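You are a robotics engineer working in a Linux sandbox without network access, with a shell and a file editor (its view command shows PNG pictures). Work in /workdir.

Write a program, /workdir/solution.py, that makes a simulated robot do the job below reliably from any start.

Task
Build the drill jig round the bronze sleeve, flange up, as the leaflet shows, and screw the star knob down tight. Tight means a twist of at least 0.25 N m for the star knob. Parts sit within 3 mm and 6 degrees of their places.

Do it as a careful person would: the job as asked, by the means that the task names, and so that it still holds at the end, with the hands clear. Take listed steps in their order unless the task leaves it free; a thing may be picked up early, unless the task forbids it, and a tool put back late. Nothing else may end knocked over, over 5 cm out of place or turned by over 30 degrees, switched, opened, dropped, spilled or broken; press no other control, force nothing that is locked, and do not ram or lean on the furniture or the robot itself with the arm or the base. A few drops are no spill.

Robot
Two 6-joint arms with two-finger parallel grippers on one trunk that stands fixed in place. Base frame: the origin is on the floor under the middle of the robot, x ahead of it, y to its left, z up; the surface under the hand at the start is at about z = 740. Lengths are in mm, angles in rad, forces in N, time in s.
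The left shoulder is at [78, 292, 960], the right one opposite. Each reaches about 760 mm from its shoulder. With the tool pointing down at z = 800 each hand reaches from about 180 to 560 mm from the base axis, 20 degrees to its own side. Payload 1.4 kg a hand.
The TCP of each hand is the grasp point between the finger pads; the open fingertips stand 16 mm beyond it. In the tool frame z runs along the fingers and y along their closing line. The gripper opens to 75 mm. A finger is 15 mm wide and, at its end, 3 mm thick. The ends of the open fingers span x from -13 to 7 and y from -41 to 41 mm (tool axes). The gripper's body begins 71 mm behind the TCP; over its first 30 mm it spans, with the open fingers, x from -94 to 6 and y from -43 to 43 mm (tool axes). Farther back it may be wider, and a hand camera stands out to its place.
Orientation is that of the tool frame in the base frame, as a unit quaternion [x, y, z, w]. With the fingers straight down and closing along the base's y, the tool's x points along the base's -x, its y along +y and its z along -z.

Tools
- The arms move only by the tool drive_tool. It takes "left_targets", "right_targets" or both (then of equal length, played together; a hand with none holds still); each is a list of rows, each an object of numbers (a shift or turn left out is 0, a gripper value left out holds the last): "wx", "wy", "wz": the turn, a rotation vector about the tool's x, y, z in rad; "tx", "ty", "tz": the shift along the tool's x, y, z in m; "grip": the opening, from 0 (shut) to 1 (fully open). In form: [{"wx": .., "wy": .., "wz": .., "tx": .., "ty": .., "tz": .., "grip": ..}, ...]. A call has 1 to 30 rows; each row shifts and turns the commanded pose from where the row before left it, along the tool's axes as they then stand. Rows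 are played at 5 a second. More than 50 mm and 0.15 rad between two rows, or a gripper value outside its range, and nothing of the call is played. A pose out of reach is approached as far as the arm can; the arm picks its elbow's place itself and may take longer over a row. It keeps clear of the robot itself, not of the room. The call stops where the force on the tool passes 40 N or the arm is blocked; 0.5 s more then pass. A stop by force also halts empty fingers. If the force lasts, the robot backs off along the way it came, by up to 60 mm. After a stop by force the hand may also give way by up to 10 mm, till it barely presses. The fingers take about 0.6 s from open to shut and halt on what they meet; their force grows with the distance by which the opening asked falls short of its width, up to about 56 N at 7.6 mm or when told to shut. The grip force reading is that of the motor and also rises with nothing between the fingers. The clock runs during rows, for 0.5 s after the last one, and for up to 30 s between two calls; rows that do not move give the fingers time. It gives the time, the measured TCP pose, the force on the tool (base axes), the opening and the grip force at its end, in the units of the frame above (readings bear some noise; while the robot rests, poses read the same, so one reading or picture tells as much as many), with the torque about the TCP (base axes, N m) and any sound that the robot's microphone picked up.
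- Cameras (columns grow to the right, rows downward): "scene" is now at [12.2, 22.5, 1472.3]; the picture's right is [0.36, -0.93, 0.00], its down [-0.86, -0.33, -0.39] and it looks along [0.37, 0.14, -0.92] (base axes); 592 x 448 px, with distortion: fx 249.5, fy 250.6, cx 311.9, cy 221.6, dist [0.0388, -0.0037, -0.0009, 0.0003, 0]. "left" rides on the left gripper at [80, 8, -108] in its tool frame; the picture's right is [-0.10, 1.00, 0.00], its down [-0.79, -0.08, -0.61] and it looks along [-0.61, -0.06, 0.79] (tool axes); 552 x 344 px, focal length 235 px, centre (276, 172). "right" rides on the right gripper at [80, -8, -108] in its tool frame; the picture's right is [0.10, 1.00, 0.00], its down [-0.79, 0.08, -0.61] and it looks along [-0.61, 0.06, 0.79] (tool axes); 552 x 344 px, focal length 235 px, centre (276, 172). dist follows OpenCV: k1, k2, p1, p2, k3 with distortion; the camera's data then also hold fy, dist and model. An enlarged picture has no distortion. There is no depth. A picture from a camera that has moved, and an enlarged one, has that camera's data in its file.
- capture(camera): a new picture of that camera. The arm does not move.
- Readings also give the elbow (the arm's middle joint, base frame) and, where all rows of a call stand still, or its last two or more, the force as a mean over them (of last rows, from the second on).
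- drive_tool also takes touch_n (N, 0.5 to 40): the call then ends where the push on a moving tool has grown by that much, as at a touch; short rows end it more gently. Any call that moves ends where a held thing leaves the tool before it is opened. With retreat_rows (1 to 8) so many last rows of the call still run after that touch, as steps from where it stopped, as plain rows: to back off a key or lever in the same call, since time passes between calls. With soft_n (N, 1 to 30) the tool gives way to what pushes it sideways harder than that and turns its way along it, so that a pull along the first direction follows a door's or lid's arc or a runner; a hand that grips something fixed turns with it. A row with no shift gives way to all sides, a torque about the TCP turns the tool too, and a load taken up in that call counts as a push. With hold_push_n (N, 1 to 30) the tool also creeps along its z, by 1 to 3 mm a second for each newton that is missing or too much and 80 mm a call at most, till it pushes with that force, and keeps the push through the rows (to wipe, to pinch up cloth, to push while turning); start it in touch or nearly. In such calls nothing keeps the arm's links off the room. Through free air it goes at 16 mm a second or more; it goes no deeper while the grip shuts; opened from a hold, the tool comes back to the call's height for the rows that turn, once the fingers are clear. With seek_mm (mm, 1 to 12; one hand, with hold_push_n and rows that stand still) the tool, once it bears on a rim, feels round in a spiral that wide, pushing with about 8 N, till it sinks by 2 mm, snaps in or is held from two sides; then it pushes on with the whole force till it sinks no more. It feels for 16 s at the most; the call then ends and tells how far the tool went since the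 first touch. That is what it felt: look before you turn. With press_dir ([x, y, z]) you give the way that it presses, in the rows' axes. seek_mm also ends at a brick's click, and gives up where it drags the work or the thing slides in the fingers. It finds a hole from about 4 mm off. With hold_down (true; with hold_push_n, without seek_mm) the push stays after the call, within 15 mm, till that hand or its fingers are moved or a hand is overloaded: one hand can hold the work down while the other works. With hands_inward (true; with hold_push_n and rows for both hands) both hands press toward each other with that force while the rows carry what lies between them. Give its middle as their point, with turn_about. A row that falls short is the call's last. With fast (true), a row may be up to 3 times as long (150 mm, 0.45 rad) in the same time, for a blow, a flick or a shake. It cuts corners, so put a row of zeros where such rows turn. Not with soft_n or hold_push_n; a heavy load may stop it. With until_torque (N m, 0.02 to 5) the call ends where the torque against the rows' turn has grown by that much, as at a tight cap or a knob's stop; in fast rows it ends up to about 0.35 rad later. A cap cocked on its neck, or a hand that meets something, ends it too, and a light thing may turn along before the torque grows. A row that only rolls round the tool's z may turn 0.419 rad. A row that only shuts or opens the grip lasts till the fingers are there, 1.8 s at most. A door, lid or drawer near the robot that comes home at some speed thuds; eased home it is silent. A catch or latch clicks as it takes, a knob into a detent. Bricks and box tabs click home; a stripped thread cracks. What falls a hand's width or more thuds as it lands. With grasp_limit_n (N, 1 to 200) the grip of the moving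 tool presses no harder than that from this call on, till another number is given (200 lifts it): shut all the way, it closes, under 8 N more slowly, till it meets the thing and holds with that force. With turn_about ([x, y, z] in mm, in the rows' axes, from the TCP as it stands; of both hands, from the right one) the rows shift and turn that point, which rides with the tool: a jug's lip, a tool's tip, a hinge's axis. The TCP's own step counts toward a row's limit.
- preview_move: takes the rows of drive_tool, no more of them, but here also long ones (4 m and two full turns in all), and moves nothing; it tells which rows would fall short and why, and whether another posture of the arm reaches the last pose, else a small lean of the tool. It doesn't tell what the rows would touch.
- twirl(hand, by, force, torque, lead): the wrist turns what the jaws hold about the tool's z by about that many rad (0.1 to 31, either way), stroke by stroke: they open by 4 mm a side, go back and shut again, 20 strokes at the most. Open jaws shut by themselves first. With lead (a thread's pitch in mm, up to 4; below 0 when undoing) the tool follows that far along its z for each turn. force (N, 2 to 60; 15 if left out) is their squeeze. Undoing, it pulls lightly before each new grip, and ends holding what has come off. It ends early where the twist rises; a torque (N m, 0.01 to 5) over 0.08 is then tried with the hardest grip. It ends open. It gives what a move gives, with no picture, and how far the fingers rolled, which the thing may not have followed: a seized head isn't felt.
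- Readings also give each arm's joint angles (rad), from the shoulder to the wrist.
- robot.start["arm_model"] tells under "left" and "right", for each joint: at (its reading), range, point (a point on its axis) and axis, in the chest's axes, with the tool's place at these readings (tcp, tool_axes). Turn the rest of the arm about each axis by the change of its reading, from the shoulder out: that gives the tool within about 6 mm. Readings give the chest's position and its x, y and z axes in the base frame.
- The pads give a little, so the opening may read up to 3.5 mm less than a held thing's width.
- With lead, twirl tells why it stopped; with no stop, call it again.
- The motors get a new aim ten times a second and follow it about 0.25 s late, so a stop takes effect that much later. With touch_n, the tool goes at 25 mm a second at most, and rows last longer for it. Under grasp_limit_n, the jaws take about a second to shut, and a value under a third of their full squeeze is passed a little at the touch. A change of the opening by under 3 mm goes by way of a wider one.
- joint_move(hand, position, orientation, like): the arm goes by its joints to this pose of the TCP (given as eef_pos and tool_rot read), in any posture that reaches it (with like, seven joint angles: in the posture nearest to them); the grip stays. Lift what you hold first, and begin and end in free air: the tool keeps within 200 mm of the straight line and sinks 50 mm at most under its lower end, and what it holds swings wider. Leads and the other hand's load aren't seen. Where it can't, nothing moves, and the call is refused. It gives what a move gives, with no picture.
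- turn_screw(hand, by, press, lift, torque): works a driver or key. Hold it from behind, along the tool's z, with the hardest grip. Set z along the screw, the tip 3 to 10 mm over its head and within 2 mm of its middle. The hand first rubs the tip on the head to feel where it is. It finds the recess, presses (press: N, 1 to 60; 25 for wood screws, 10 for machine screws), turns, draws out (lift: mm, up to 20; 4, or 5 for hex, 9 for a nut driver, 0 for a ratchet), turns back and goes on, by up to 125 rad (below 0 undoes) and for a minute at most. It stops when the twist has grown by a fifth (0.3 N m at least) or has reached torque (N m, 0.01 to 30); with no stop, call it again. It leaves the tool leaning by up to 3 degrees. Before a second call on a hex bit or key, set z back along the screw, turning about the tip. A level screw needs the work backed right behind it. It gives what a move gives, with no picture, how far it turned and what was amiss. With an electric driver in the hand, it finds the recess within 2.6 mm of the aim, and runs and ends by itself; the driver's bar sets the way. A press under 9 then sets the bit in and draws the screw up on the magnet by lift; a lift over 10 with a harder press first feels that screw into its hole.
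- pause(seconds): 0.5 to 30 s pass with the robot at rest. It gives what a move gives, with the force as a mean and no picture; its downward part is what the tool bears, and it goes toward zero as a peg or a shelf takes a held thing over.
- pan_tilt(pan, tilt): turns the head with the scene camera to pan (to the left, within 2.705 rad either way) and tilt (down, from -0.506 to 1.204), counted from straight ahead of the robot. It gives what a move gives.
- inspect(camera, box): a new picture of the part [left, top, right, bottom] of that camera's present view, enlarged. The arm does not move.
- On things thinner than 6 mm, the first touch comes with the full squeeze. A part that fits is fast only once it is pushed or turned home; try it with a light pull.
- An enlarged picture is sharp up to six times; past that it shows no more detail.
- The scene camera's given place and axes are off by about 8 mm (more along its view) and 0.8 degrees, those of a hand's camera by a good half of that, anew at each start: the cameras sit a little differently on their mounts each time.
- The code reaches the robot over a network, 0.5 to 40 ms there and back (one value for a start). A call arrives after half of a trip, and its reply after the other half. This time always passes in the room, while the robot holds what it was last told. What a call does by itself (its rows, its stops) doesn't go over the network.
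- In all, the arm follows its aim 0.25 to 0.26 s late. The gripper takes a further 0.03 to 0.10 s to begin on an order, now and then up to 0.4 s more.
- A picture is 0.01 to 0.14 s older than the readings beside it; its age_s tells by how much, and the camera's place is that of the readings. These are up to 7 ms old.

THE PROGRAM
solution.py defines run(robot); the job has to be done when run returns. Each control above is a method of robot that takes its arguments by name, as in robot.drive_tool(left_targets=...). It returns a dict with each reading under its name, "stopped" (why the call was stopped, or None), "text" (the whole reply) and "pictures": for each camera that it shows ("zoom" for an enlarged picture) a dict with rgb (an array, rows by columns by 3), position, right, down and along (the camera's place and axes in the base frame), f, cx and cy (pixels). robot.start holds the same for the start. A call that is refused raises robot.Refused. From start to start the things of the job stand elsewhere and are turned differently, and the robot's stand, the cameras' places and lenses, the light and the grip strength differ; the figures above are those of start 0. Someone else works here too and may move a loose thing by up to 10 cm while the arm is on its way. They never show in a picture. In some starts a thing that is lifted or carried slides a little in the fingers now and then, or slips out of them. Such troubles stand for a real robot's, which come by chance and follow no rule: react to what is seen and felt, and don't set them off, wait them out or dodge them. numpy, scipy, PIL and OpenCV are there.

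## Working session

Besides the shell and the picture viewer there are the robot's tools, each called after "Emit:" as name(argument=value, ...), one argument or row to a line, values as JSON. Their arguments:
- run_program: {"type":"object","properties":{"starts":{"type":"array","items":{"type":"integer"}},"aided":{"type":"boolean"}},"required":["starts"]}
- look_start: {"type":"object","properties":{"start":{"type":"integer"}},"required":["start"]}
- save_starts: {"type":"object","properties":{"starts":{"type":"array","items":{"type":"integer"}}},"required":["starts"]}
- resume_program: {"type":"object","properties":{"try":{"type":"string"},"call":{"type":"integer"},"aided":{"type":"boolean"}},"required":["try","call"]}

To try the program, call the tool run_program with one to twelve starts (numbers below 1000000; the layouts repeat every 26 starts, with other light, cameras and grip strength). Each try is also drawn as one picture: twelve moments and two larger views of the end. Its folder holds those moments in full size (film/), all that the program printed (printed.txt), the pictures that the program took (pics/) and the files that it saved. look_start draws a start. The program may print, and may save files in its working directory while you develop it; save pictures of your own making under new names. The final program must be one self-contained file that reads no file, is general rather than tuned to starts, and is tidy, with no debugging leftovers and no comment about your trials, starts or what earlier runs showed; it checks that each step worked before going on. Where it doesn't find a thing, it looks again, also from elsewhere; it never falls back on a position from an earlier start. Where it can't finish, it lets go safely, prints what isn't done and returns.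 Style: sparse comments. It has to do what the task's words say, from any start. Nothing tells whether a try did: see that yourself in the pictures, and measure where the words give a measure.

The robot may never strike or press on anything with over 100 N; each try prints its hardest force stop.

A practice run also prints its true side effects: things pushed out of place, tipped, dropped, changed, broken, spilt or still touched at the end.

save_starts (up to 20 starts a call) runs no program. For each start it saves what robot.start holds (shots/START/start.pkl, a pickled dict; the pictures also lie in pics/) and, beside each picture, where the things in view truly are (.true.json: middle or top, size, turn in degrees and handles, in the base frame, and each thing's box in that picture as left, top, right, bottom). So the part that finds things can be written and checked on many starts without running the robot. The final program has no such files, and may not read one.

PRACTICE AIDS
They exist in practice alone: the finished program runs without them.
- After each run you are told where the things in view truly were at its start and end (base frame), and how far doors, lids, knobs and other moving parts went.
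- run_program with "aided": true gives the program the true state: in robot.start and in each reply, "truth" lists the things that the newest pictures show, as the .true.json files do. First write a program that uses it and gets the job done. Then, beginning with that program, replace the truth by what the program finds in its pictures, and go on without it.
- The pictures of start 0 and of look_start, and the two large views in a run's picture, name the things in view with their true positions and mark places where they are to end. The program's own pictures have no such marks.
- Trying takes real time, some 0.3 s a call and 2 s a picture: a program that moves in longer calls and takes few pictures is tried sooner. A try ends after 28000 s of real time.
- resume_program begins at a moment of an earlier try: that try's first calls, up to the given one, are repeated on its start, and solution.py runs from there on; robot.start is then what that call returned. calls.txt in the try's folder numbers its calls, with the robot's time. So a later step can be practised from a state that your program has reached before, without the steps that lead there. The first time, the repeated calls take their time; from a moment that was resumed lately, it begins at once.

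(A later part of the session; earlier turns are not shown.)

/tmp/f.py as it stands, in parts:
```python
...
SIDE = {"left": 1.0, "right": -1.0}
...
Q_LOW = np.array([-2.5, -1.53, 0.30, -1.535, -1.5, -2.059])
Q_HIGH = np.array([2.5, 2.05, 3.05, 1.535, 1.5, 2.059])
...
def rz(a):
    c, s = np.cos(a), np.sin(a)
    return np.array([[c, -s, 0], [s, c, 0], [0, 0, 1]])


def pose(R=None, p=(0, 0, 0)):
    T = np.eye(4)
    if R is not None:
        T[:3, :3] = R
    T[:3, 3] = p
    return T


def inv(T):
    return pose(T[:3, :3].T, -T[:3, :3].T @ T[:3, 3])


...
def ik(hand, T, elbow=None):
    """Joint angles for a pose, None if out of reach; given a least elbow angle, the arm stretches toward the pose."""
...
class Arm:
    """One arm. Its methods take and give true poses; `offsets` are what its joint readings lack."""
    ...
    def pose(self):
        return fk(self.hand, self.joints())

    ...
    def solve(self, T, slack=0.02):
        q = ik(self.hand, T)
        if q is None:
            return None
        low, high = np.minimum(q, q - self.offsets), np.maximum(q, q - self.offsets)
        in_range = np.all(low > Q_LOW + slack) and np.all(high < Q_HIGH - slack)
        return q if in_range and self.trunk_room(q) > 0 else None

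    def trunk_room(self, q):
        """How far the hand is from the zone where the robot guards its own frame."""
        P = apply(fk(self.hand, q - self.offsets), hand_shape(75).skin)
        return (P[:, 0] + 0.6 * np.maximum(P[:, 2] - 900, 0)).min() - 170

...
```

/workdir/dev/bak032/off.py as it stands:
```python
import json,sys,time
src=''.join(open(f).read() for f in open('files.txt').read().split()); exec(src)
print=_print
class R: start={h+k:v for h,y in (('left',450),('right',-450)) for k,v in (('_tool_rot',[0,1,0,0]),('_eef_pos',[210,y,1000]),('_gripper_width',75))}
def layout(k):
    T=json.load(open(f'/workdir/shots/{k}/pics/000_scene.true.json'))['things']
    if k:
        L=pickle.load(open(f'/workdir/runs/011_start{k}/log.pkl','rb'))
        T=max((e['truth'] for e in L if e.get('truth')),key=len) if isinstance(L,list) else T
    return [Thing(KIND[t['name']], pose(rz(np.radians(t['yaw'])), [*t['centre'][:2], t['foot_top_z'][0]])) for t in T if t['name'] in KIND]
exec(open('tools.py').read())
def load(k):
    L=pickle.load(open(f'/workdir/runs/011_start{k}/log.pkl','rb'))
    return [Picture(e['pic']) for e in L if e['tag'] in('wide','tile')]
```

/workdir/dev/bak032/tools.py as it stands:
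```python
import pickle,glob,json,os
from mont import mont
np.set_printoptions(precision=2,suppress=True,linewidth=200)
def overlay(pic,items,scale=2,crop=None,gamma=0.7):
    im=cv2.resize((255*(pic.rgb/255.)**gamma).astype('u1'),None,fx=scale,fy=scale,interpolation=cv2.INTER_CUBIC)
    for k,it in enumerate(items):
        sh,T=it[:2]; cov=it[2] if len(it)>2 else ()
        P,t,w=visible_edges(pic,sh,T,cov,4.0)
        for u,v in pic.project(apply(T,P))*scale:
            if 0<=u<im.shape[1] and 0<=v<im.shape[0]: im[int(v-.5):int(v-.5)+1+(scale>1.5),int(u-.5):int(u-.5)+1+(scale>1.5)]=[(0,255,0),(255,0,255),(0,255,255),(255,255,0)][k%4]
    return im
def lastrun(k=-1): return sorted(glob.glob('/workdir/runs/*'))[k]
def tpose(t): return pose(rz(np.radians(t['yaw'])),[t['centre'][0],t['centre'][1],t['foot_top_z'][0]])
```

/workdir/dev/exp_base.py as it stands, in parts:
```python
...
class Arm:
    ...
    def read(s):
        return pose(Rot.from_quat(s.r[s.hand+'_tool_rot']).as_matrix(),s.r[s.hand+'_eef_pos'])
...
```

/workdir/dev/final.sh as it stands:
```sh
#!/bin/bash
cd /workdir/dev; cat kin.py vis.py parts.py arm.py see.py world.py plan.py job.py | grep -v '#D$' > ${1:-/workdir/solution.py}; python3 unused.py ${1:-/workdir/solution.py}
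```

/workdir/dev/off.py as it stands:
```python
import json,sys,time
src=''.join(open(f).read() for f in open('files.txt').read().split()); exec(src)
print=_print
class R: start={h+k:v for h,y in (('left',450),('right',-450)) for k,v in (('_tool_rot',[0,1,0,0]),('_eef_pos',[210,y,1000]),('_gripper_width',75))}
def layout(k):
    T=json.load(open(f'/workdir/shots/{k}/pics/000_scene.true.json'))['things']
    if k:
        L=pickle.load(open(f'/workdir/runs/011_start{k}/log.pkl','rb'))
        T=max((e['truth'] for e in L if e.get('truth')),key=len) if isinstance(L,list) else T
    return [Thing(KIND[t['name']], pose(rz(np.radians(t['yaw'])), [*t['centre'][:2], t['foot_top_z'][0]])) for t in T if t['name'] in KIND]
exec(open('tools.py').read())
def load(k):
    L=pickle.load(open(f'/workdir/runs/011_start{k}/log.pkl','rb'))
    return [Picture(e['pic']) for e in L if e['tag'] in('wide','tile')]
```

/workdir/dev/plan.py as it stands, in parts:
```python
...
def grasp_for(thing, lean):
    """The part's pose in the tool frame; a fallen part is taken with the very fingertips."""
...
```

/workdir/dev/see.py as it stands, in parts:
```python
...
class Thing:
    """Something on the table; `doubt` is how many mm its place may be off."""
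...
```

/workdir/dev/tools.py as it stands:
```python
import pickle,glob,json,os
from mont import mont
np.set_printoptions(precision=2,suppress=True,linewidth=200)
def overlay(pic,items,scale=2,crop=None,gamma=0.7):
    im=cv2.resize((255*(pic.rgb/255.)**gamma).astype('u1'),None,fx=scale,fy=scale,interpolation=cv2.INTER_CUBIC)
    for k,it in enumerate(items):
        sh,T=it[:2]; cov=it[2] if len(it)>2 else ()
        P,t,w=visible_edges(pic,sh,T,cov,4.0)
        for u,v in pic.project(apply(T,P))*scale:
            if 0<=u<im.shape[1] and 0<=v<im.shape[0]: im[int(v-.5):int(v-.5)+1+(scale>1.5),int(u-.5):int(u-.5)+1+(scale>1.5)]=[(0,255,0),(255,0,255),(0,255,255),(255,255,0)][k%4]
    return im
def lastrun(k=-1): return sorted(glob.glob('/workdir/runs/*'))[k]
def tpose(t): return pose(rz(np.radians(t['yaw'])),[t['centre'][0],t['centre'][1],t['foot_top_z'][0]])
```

View /workdir/pics/a.png

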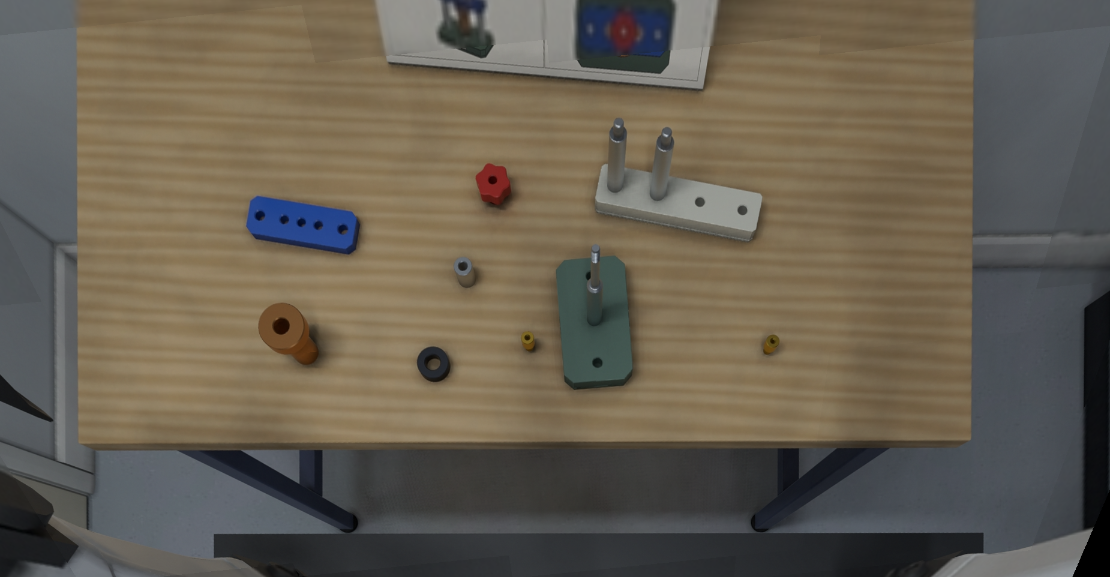

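Emit:
run_program(
  starts=[282,283,284,285,286,287,288,289,290,291,292,298],
)

```text
start 282: the program ran to its end; ended at 1885 s after 801 calls; force stops 0; side effects: none; picture: runs/038_start282/film.png
truly, at the start (base frame, mm): jig base middle [399.0, -249.0, 814.0], turned -18.0 degrees; rest ring middle [534.0, -37.0, 746.0], turned -159.0 degrees; bronze sleeve middle [429.0, 459.0, 771.0], turned -143.0 degrees; guide pillar middle [530.0, -126.0, 796.0], turned -86.0 degrees; guide pillar middle [534.0, -181.0, 796.0], turned -86.0 degrees; drill bush middle [660.0, -31.0, 752.0], turned 29.0 degrees; bush plate middle [534.0, 263.0, 746.0], turned 73.0 degrees; clamping collar middle [363.0, -108.0, 753.0], turned -51.0 degrees; star knob middle [486.0, 126.0, 753.0], turned -53.0 degrees; pillar holder middle [536.0, -209.0, 750.0], turned -86.0 degrees
truly, at the end (base frame, mm): jig base middle [399.0, -249.0, 814.0], turned -19.0 degrees; rest ring middle [398.0, -250.0, 766.0], turned 145.0 degrees; bronze sleeve middle [398.0, -249.0, 803.0], turned 107.0 degrees; guide pillar middle [452.0, -267.0, 796.0], turned 101.0 degrees; drill bush middle [377.0, -242.0, 847.0], turned 172.0 degrees; guide pillar middle [345.0, -231.0, 796.0], turned -109.0 degrees; bush plate middle [398.0, -249.0, 840.0], turned -19.0 degrees; clamping collar middle [398.0, -249.0, 859.0], turned -100.0 degrees; star knob middle [399.0, -249.0, 885.0], turned -152.0 degrees
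SETBACK the ring is not where it was 113.7 
Done: the jig is built and the knob is tight.

start 283: the program ran to its end; ended at 2576 s after 1255 calls; force stops 0; side effects: none; picture: runs/038_start283/film.png
truly, at the start (base frame, mm): jig base middle [501.0, 109.0, 814.0], turned 88.0 degrees; rest ring middle [300.0, 264.0, 746.0], turned -76.0 degrees; bronze sleeve middle [358.0, 403.0, 771.0], turned -3.0 degrees; guide pillar middle [536.0, -123.0, 796.0], turned -89.0 degrees; drill bush middle [601.0, -48.0, 752.0], turned -74.0 degrees; guide pillar middle [536.0, -179.0, 796.0], turned -89.0 degrees; drill bush middle [674.0, -102.0, 752.0], turned -154.0 degrees; bush plate middle [503.0, 323.0, 746.0], turned -76.0 degrees; clamping collar middle [357.0, 132.0, 753.0], turned -170.0 degrees; star knob middle [382.0, 59.0, 753.0], turned -143.0 degrees; pillar holder middle [537.0, -207.0, 750.0], turned -89.0 degrees
truly, at the end (base frame, mm): jig base middle [301.0, -62.0, 814.0], turned 87.0 degrees; rest ring middle [301.0, -61.0, 766.0], turned 147.0 degrees; bronze sleeve middle [301.0, -61.0, 803.0], turned -64.0 degrees; guide pillar middle [298.0, -118.0, 796.0], turned -33.0 degrees; drill bush middle [302.0, -39.0, 847.0], turned -3.0 degrees; guide pillar middle [304.0, -6.0, 796.0], turned 118.0 degrees; drill bush middle [299.0, -85.0, 847.0], turned 145.0 degrees; bush plate middle [300.0, -62.0, 840.0], turned -93.0 degrees; clamping collar middle [300.0, -62.0, 859.0], turned -112.0 degrees; star knob middle [301.0, -62.0, 885.0], turned -91.0 degrees
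SETBACK the knob does not come tight 2076.7 
Done: the jig is built and the knob is tight.

start 284: the program ran to its end; ended at 1557 s after 666 calls; force stops 0; side effects: none; picture: runs/038_start284/film.png
truly, at the start (base frame, mm): jig base middle [330.0, 335.0, 814.0], turned -98.0 degrees; rest ring middle [357.0, 53.0, 746.0], turned 57.0 degrees; bronze sleeve middle [486.0, 354.0, 771.0], turned 8.0 degrees; guide pillar middle [501.0, 60.0, 796.0], turned -84.0 degrees; drill bush middle [469.0, -283.0, 752.0], turned -83.0 degrees; guide pillar middle [506.0, 4.0, 796.0], turned -84.0 degrees; drill bush middle [423.0, 78.0, 752.0], turned -75.0 degrees; bush plate middle [345.0, 176.0, 746.0], turned -163.0 degrees; clamping collar middle [584.0, -87.0, 753.0], turned 147.0 degrees; star knob middle [281.0, -38.0, 753.0], turned 168.0 degrees; pillar holder middle [509.0, -24.0, 750.0], turned -84.0 degrees
truly, at the end (base frame, mm): jig base middle [330.0, 334.0, 814.0], turned -98.0 degrees; rest ring middle [330.0, 334.0, 766.0], turned 76.0 degrees; bronze sleeve middle [329.0, 334.0, 803.0], turned 13.0 degrees; guide pillar middle [338.0, 390.0, 796.0], turned -114.0 degrees; drill bush middle [326.0, 312.0, 847.0], turned -123.0 degrees; guide pillar middle [321.0, 279.0, 796.0], turned 21.0 degrees; drill bush middle [333.0, 357.0, 847.0], turned 5.0 degrees; bush plate middle [329.0, 334.0, 840.0], turned -99.0 degrees; clamping collar middle [330.0, 334.0, 859.0], turned -73.0 degrees; star knob middle [330.0, 334.0, 885.0], turned -96.0 degrees
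Done: the jig is built and the knob is tight.

start 285: the program ran to its end; ended at 1968 s after 856 calls; force stops 0; side effects: none; picture: runs/038_start285/film.png
truly, at the start (base frame, mm): jig base middle [461.0, 0.0, 814.0], turned 5.0 degrees; rest ring middle [411.0, 213.0, 746.0], turned -155.0 degrees; bronze sleeve middle [431.0, 387.0, 771.0], turned 167.0 degrees; guide pillar middle [634.0, -27.0, 796.0], turned -101.0 degrees; drill bush middle [435.0, 86.0, 752.0], turned 157.0 degrees; guide pillar middle [623.0, -81.0, 796.0], turned -101.0 degrees; drill bush middle [429.0, -230.0, 752.0], turned -142.0 degrees; bush plate middle [596.0, 387.0, 746.0], turned 80.0 degrees; clamping collar middle [527.0, 170.0, 753.0], turned 157.0 degrees; star knob middle [638.0, 131.0, 753.0], turned -103.0 degrees; pillar holder middle [617.0, -109.0, 750.0], turned -101.0 degrees
truly, at the end (base frame, mm): jig base middle [420.0, -120.0, 814.0], turned 4.0 degrees; rest ring middle [420.0, -120.0, 766.0], turned 104.0 degrees; bronze sleeve middle [419.0, -120.0, 803.0], turned 97.0 degrees; guide pillar middle [364.0, -124.0, 796.0], turned -115.0 degrees; drill bush middle [396.0, -121.0, 847.0], turned 72.0 degrees; guide pillar middle [476.0, -116.0, 796.0], turned -55.0 degrees; bush plate middle [419.0, -120.0, 840.0], turned 4.0 degrees; clamping collar middle [419.0, -120.0, 859.0], turned 144.0 degrees; star knob middle [420.0, -120.0, 885.0], turned -9.0 degrees
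Done: the jig is built and the knob is tight.

start 286: the program ran to its end; ended at 1647 s after 710 calls; force stops 0; side effects: none; picture: runs/038_start286/film.png
truly, at the start (base frame, mm): jig base middle [319.0, 145.0, 814.0], turned -171.0 degrees; rest ring middle [464.0, 63.0, 746.0], turned 159.0 degrees; bronze sleeve middle [504.0, 238.0, 771.0], turned -69.0 degrees; guide pillar middle [529.0, -174.0, 796.0], turned -92.0 degrees; drill bush middle [327.0, -195.0, 752.0], turned -138.0 degrees; guide pillar middle [526.0, -230.0, 796.0], turned -92.0 degrees; drill bush middle [402.0, 7.0, 752.0], turned 160.0 degrees; bush plate middle [433.0, 356.0, 746.0], turned -41.0 degrees; clamping collar middle [368.0, -49.0, 753.0], turned -83.0 degrees; star knob middle [600.0, -243.0, 753.0], turned 175.0 degrees; pillar holder middle [525.0, -258.0, 750.0], turned -92.0 degrees
truly, at the end (base frame, mm): jig base middle [319.0, 145.0, 814.0], turned -172.0 degrees; rest ring middle [320.0, 145.0, 766.0], turned -117.0 degrees; bronze sleeve middle [319.0, 145.0, 803.0], turned -89.0 degrees; guide pillar middle [375.0, 153.0, 796.0], turned 9.0 degrees; drill bush middle [296.0, 141.0, 847.0], turned 19.0 degrees; guide pillar middle [264.0, 136.0, 796.0], turned -6.0 degrees; drill bush middle [342.0, 148.0, 847.0], turned -178.0 degrees; bush plate middle [319.0, 145.0, 840.0], turned 9.0 degrees; clamping collar middle [319.0, 145.0, 859.0], turned -45.0 degrees; star knob middle [319.0, 145.0, 885.0], turned -140.0 degrees
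SETBACK the sleeve is not where it was 223.1 
Done: the jig is built and the knob is tight.

start 287: the program ran to its end; ended at 1686 s after 724 calls; force stops 0; side effects: none; picture: runs/038_start287/film.png
truly, at the start (base frame, mm): jig base middle [337.0, 122.0, 814.0], turned -179.0 degrees; rest ring middle [448.0, 223.0, 746.0], turned 97.0 degrees; bronze sleeve middle [461.0, 396.0, 771.0], turned -18.0 degrees; guide pillar middle [500.0, -147.0, 796.0], turned -90.0 degrees; drill bush middle [309.0, -113.0, 752.0], turned 124.0 degrees; guide pillar middle [500.0, -203.0, 796.0], turned -90.0 degrees; drill bush middle [551.0, -77.0, 752.0], turned -136.0 degrees; bush plate middle [535.0, 64.0, 746.0], turned -81.0 degrees; clamping collar middle [354.0, 11.0, 753.0], turned 117.0 degrees; star knob middle [441.0, -60.0, 753.0], turned 171.0 degrees; pillar holder middle [500.0, -231.0, 750.0], turned -90.0 degrees
truly, at the end (base frame, mm): jig base middle [402.0, 93.0, 814.0], turned -180.0 degrees; rest ring middle [402.0, 93.0, 766.0], turned 6.0 degrees; bronze sleeve middle [402.0, 93.0, 803.0], turned -64.0 degrees; guide pillar middle [458.0, 93.0, 796.0], turned -14.0 degrees; drill bush middle [379.0, 93.0, 847.0], turned -100.0 degrees; guide pillar middle [346.0, 93.0, 796.0], turned -103.0 degrees; drill bush middle [425.0, 92.0, 847.0], turned -61.0 degrees; bush plate middle [402.0, 92.0, 840.0], turned 0.0 degrees; clamping collar middle [403.0, 93.0, 859.0], turned 161.0 degrees; star knob middle [402.0, 93.0, 885.0], turned 167.0 degrees
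SETBACK the base is not where it was 133.9 
Done: the jig is built and the knob is tight.

start 288: the program ran to its end; ended at 1583 s after 692 calls; force stops 0; side effects: none; picture: runs/038_start288/film.png
truly, at the start (base frame, mm): jig base middle [352.0, -245.0, 814.0], turned -114.0 degrees; rest ring middle [529.0, 453.0, 746.0], turned 98.0 degrees; bronze sleeve middle [294.0, 238.0, 771.0], turned 139.0 degrees; guide pillar middle [491.0, -157.0, 796.0], turned -89.0 degrees; drill bush middle [550.0, -211.0, 752.0], turned 11.0 degrees; guide pillar middle [492.0, -213.0, 796.0], turned -89.0 degrees; drill bush middle [546.0, -34.0, 752.0], turned 100.0 degrees; bush plate middle [503.0, 179.0, 746.0], turned 111.0 degrees; clamping collar middle [502.0, 65.0, 753.0], turned 95.0 degrees; star knob middle [283.0, 3.0, 753.0], turned 25.0 degrees; pillar holder middle [492.0, -241.0, 750.0], turned -89.0 degrees
truly, at the end (base frame, mm): jig base middle [352.0, -245.0, 814.0], turned -114.0 degrees; rest ring middle [351.0, -246.0, 766.0], turned 134.0 degrees; bronze sleeve middle [351.0, -245.0, 803.0], turned 71.0 degrees; guide pillar middle [374.0, -194.0, 796.0], turned -53.0 degrees; drill bush middle [342.0, -266.0, 847.0], turned -161.0 degrees; guide pillar middle [329.0, -297.0, 796.0], turned 172.0 degrees; drill bush middle [361.0, -225.0, 847.0], turned -103.0 degrees; bush plate middle [351.0, -246.0, 840.0], turned -115.0 degrees; clamping collar middle [352.0, -246.0, 859.0], turned 116.0 degrees; star knob middle [352.0, -245.0, 885.0], turned -40.0 degrees
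Done: the jig is built and the knob is tight.

start 289: the program ran to its end; ended at 1488 s after 647 calls; force stops 0; side effects: none; picture: runs/038_start289/film.png
truly, at the start (base frame, mm): jig base middle [437.0, 110.0, 814.0], turned -175.0 degrees; rest ring middle [284.0, 372.0, 746.0], turned 130.0 degrees; bronze sleeve middle [509.0, 446.0, 771.0], turned -134.0 degrees; guide pillar middle [494.0, -25.0, 796.0], turned -86.0 degrees; drill bush middle [594.0, 103.0, 752.0], turned -163.0 degrees; guide pillar middle [498.0, -81.0, 796.0], turned -86.0 degrees; drill bush middle [428.0, -10.0, 752.0], turned -56.0 degrees; bush plate middle [393.0, 528.0, 746.0], turned -79.0 degrees; clamping collar middle [510.0, 228.0, 753.0], turned -126.0 degrees; star knob middle [307.0, -33.0, 753.0], turned -55.0 degrees; pillar holder middle [500.0, -109.0, 750.0], turned -86.0 degrees; leaflet middle [747.0, 173.0, 873.0], turned -96.0 degrees
truly, at the end (base frame, mm): jig base middle [358.0, 133.0, 814.0], turned -173.0 degrees; rest ring middle [358.0, 133.0, 766.0], turned 60.0 degrees; bronze sleeve middle [358.0, 133.0, 803.0], turned -172.0 degrees; guide pillar middle [414.0, 139.0, 796.0], turned -144.0 degrees; drill bush middle [334.0, 130.0, 847.0], turned -112.0 degrees; guide pillar middle [302.0, 127.0, 796.0], turned -129.0 degrees; drill bush middle [380.0, 135.0, 847.0], turned 11.0 degrees; bush plate middle [357.0, 133.0, 840.0], turned -174.0 degrees; clamping collar middle [358.0, 133.0, 859.0], turned -105.0 degrees; star knob middle [358.0, 133.0, 885.0], turned -23.0 degrees
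Done: the jig is built and the knob is tight.

start 290: the program ran to its end; ended at 1739 s after 762 calls; force stops 0; side effects: none; picture: runs/038_start290/film.png
truly, at the start (base frame, mm): jig base middle [584.0, 14.0, 814.0], turned 173.0 degrees; rest ring middle [414.0, -17.0, 746.0], turned 35.0 degrees; bronze sleeve middle [415.0, 251.0, 771.0], turned 107.0 degrees; guide pillar middle [623.0, -144.0, 796.0], turned -96.0 degrees; drill bush middle [463.0, -413.0, 752.0], turned 85.0 degrees; guide pillar middle [618.0, -200.0, 796.0], turned -96.0 degrees; drill bush middle [357.0, -19.0, 752.0], turned 56.0 degrees; bush plate middle [476.0, 152.0, 746.0], turned 17.0 degrees; clamping collar middle [328.0, -288.0, 753.0], turned -1.0 degrees; star knob middle [413.0, -217.0, 753.0], turned -4.0 degrees; pillar holder middle [615.0, -228.0, 750.0], turned -96.0 degrees
truly, at the end (base frame, mm): jig base middle [352.0, 140.0, 814.0], turned 173.0 degrees; rest ring middle [353.0, 140.0, 766.0], turned -2.0 degrees; bronze sleeve middle [351.0, 140.0, 803.0], turned 85.0 degrees; guide pillar middle [296.0, 147.0, 796.0], turned 23.0 degrees; drill bush middle [374.0, 137.0, 847.0], turned 154.0 degrees; drill bush middle [329.0, 143.0, 847.0], turned -40.0 degrees; bush plate middle [351.0, 140.0, 840.0], turned -7.0 degrees; clamping collar middle [352.0, 139.0, 859.0], turned -9.0 degrees; star knob middle [352.0, 140.0, 885.0], turned 56.0 degrees
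Done: the jig is built and the knob is tight.

start 291: the program ran to its end; ended at 1775 s after 746 calls; force stops 0; side effects: none; picture: runs/038_start291/film.png
truly, at the start (base frame, mm): jig base middle [648.0, 210.0, 814.0], turned 129.0 degrees; rest ring middle [574.0, 529.0, 746.0], turned -90.0 degrees; bronze sleeve middle [495.0, 245.0, 771.0], turned 41.0 degrees; guide pillar middle [551.0, 39.0, 796.0], turned -104.0 degrees; drill bush middle [460.0, 154.0, 752.0], turned -34.0 degrees; guide pillar middle [537.0, -15.0, 796.0], turned -104.0 degrees; drill bush middle [519.0, 158.0, 752.0], turned 18.0 degrees; bush plate middle [388.0, 520.0, 746.0], turned -105.0 degrees; clamping collar middle [428.0, 32.0, 753.0], turned 72.0 degrees; star knob middle [389.0, 187.0, 753.0], turned 0.0 degrees; pillar holder middle [530.0, -42.0, 750.0], turned -104.0 degrees
truly, at the end (base frame, mm): jig base middle [432.0, 315.0, 814.0], turned 129.0 degrees; rest ring middle [432.0, 315.0, 766.0], turned -51.0 degrees; bronze sleeve middle [432.0, 315.0, 803.0], turned 50.0 degrees; guide pillar middle [396.0, 359.0, 796.0], turned -127.0 degrees; drill bush middle [445.0, 297.0, 847.0], turned -52.0 degrees; guide pillar middle [467.0, 271.0, 796.0], turned 23.0 degrees; drill bush middle [417.0, 333.0, 847.0], turned 87.0 degrees; bush plate middle [431.0, 315.0, 840.0], turned 129.0 degrees; clamping collar middle [432.0, 315.0, 859.0], turned 51.0 degrees; star knob middle [432.0, 315.0, 885.0], turned 71.0 degrees
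SETBACK the bush is not where it was 787.7 
Done: the jig is built and the knob is tight.

start 292: the program ran to its end; ended at 1601 s after 734 calls; force stops 0; side effects: none; picture: runs/038_start292/film.png
truly, at the start (base frame, mm): jig base middle [551.0, 250.0, 814.0], turned -127.0 degrees; rest ring middle [427.0, 71.0, 746.0], turned -67.0 degrees; bronze sleeve middle [359.0, 362.0, 771.0], turned 129.0 degrees; guide pillar middle [609.0, 47.0, 796.0], turned -81.0 degrees; drill bush middle [467.0, 15.0, 752.0], turned 143.0 degrees; guide pillar middle [617.0, -9.0, 796.0], turned -81.0 degrees; drill bush middle [349.0, 146.0, 752.0], turned -55.0 degrees; bush plate middle [521.0, 504.0, 746.0], turned 120.0 degrees; clamping collar middle [415.0, 146.0, 753.0], turned 30.0 degrees; star knob middle [422.0, 232.0, 753.0], turned 166.0 degrees
truly, at the end (base frame, mm): jig base middle [420.0, 271.0, 814.0], turned -127.0 degrees; rest ring middle [420.0, 271.0, 766.0], turned -58.0 degrees; bronze sleeve middle [420.0, 271.0, 803.0], turned 108.0 degrees; guide pillar middle [454.0, 316.0, 796.0], turned -171.0 degrees; drill bush middle [405.0, 253.0, 847.0], turned -15.0 degrees; guide pillar middle [386.0, 226.0, 796.0], turned -36.0 degrees; drill bush middle [433.0, 289.0, 847.0], turned 59.0 degrees; bush plate middle [420.0, 271.0, 840.0], turned -127.0 degrees; clamping collar middle [420.0, 271.0, 859.0], turned 144.0 degrees; star knob middle [420.0, 271.0, 885.0], turned -170.0 degrees
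Done: the jig is built and the knob is tight.

start 298: the program ran to its end; ended at 1624 s after 718 calls; force stops 0; side effects: none; picture: runs/038_start298/film.png
truly, at the start (base frame, mm): jig base middle [400.0, 137.0, 814.0], turned -100.0 degrees; rest ring middle [375.0, 294.0, 746.0], turned 46.0 degrees; bronze sleeve middle [464.0, 295.0, 771.0], turned -106.0 degrees; guide pillar middle [546.0, -63.0, 796.0], turned -78.0 degrees; drill bush middle [352.0, -6.0, 752.0], turned 42.0 degrees; guide pillar middle [558.0, -118.0, 796.0], turned -78.0 degrees; drill bush middle [391.0, -36.0, 752.0], turned -122.0 degrees; bush plate middle [576.0, 241.0, 746.0], turned 64.0 degrees; clamping collar middle [610.0, 101.0, 753.0], turned -108.0 degrees; star knob middle [675.0, -148.0, 753.0], turned 87.0 degrees; pillar holder middle [564.0, -145.0, 750.0], turned -78.0 degrees
truly, at the end (base frame, mm): jig base middle [400.0, 137.0, 814.0], turned -100.0 degrees; rest ring middle [399.0, 136.0, 766.0], turned -161.0 degrees; bronze sleeve middle [399.0, 137.0, 803.0], turned -133.0 degrees; guide pillar middle [409.0, 192.0, 796.0], turned -102.0 degrees; drill bush middle [403.0, 159.0, 847.0], turned 134.0 degrees; guide pillar middle [389.0, 82.0, 796.0], turned -40.0 degrees; drill bush middle [395.0, 114.0, 847.0], turned -87.0 degrees; bush plate middle [399.0, 137.0, 840.0], turned -101.0 degrees; clamping collar middle [399.0, 137.0, 859.0], turned 165.0 degrees; star knob middle [400.0, 137.0, 885.0], turned 111.0 degrees
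Done: the jig is built and the knob is tight.
```

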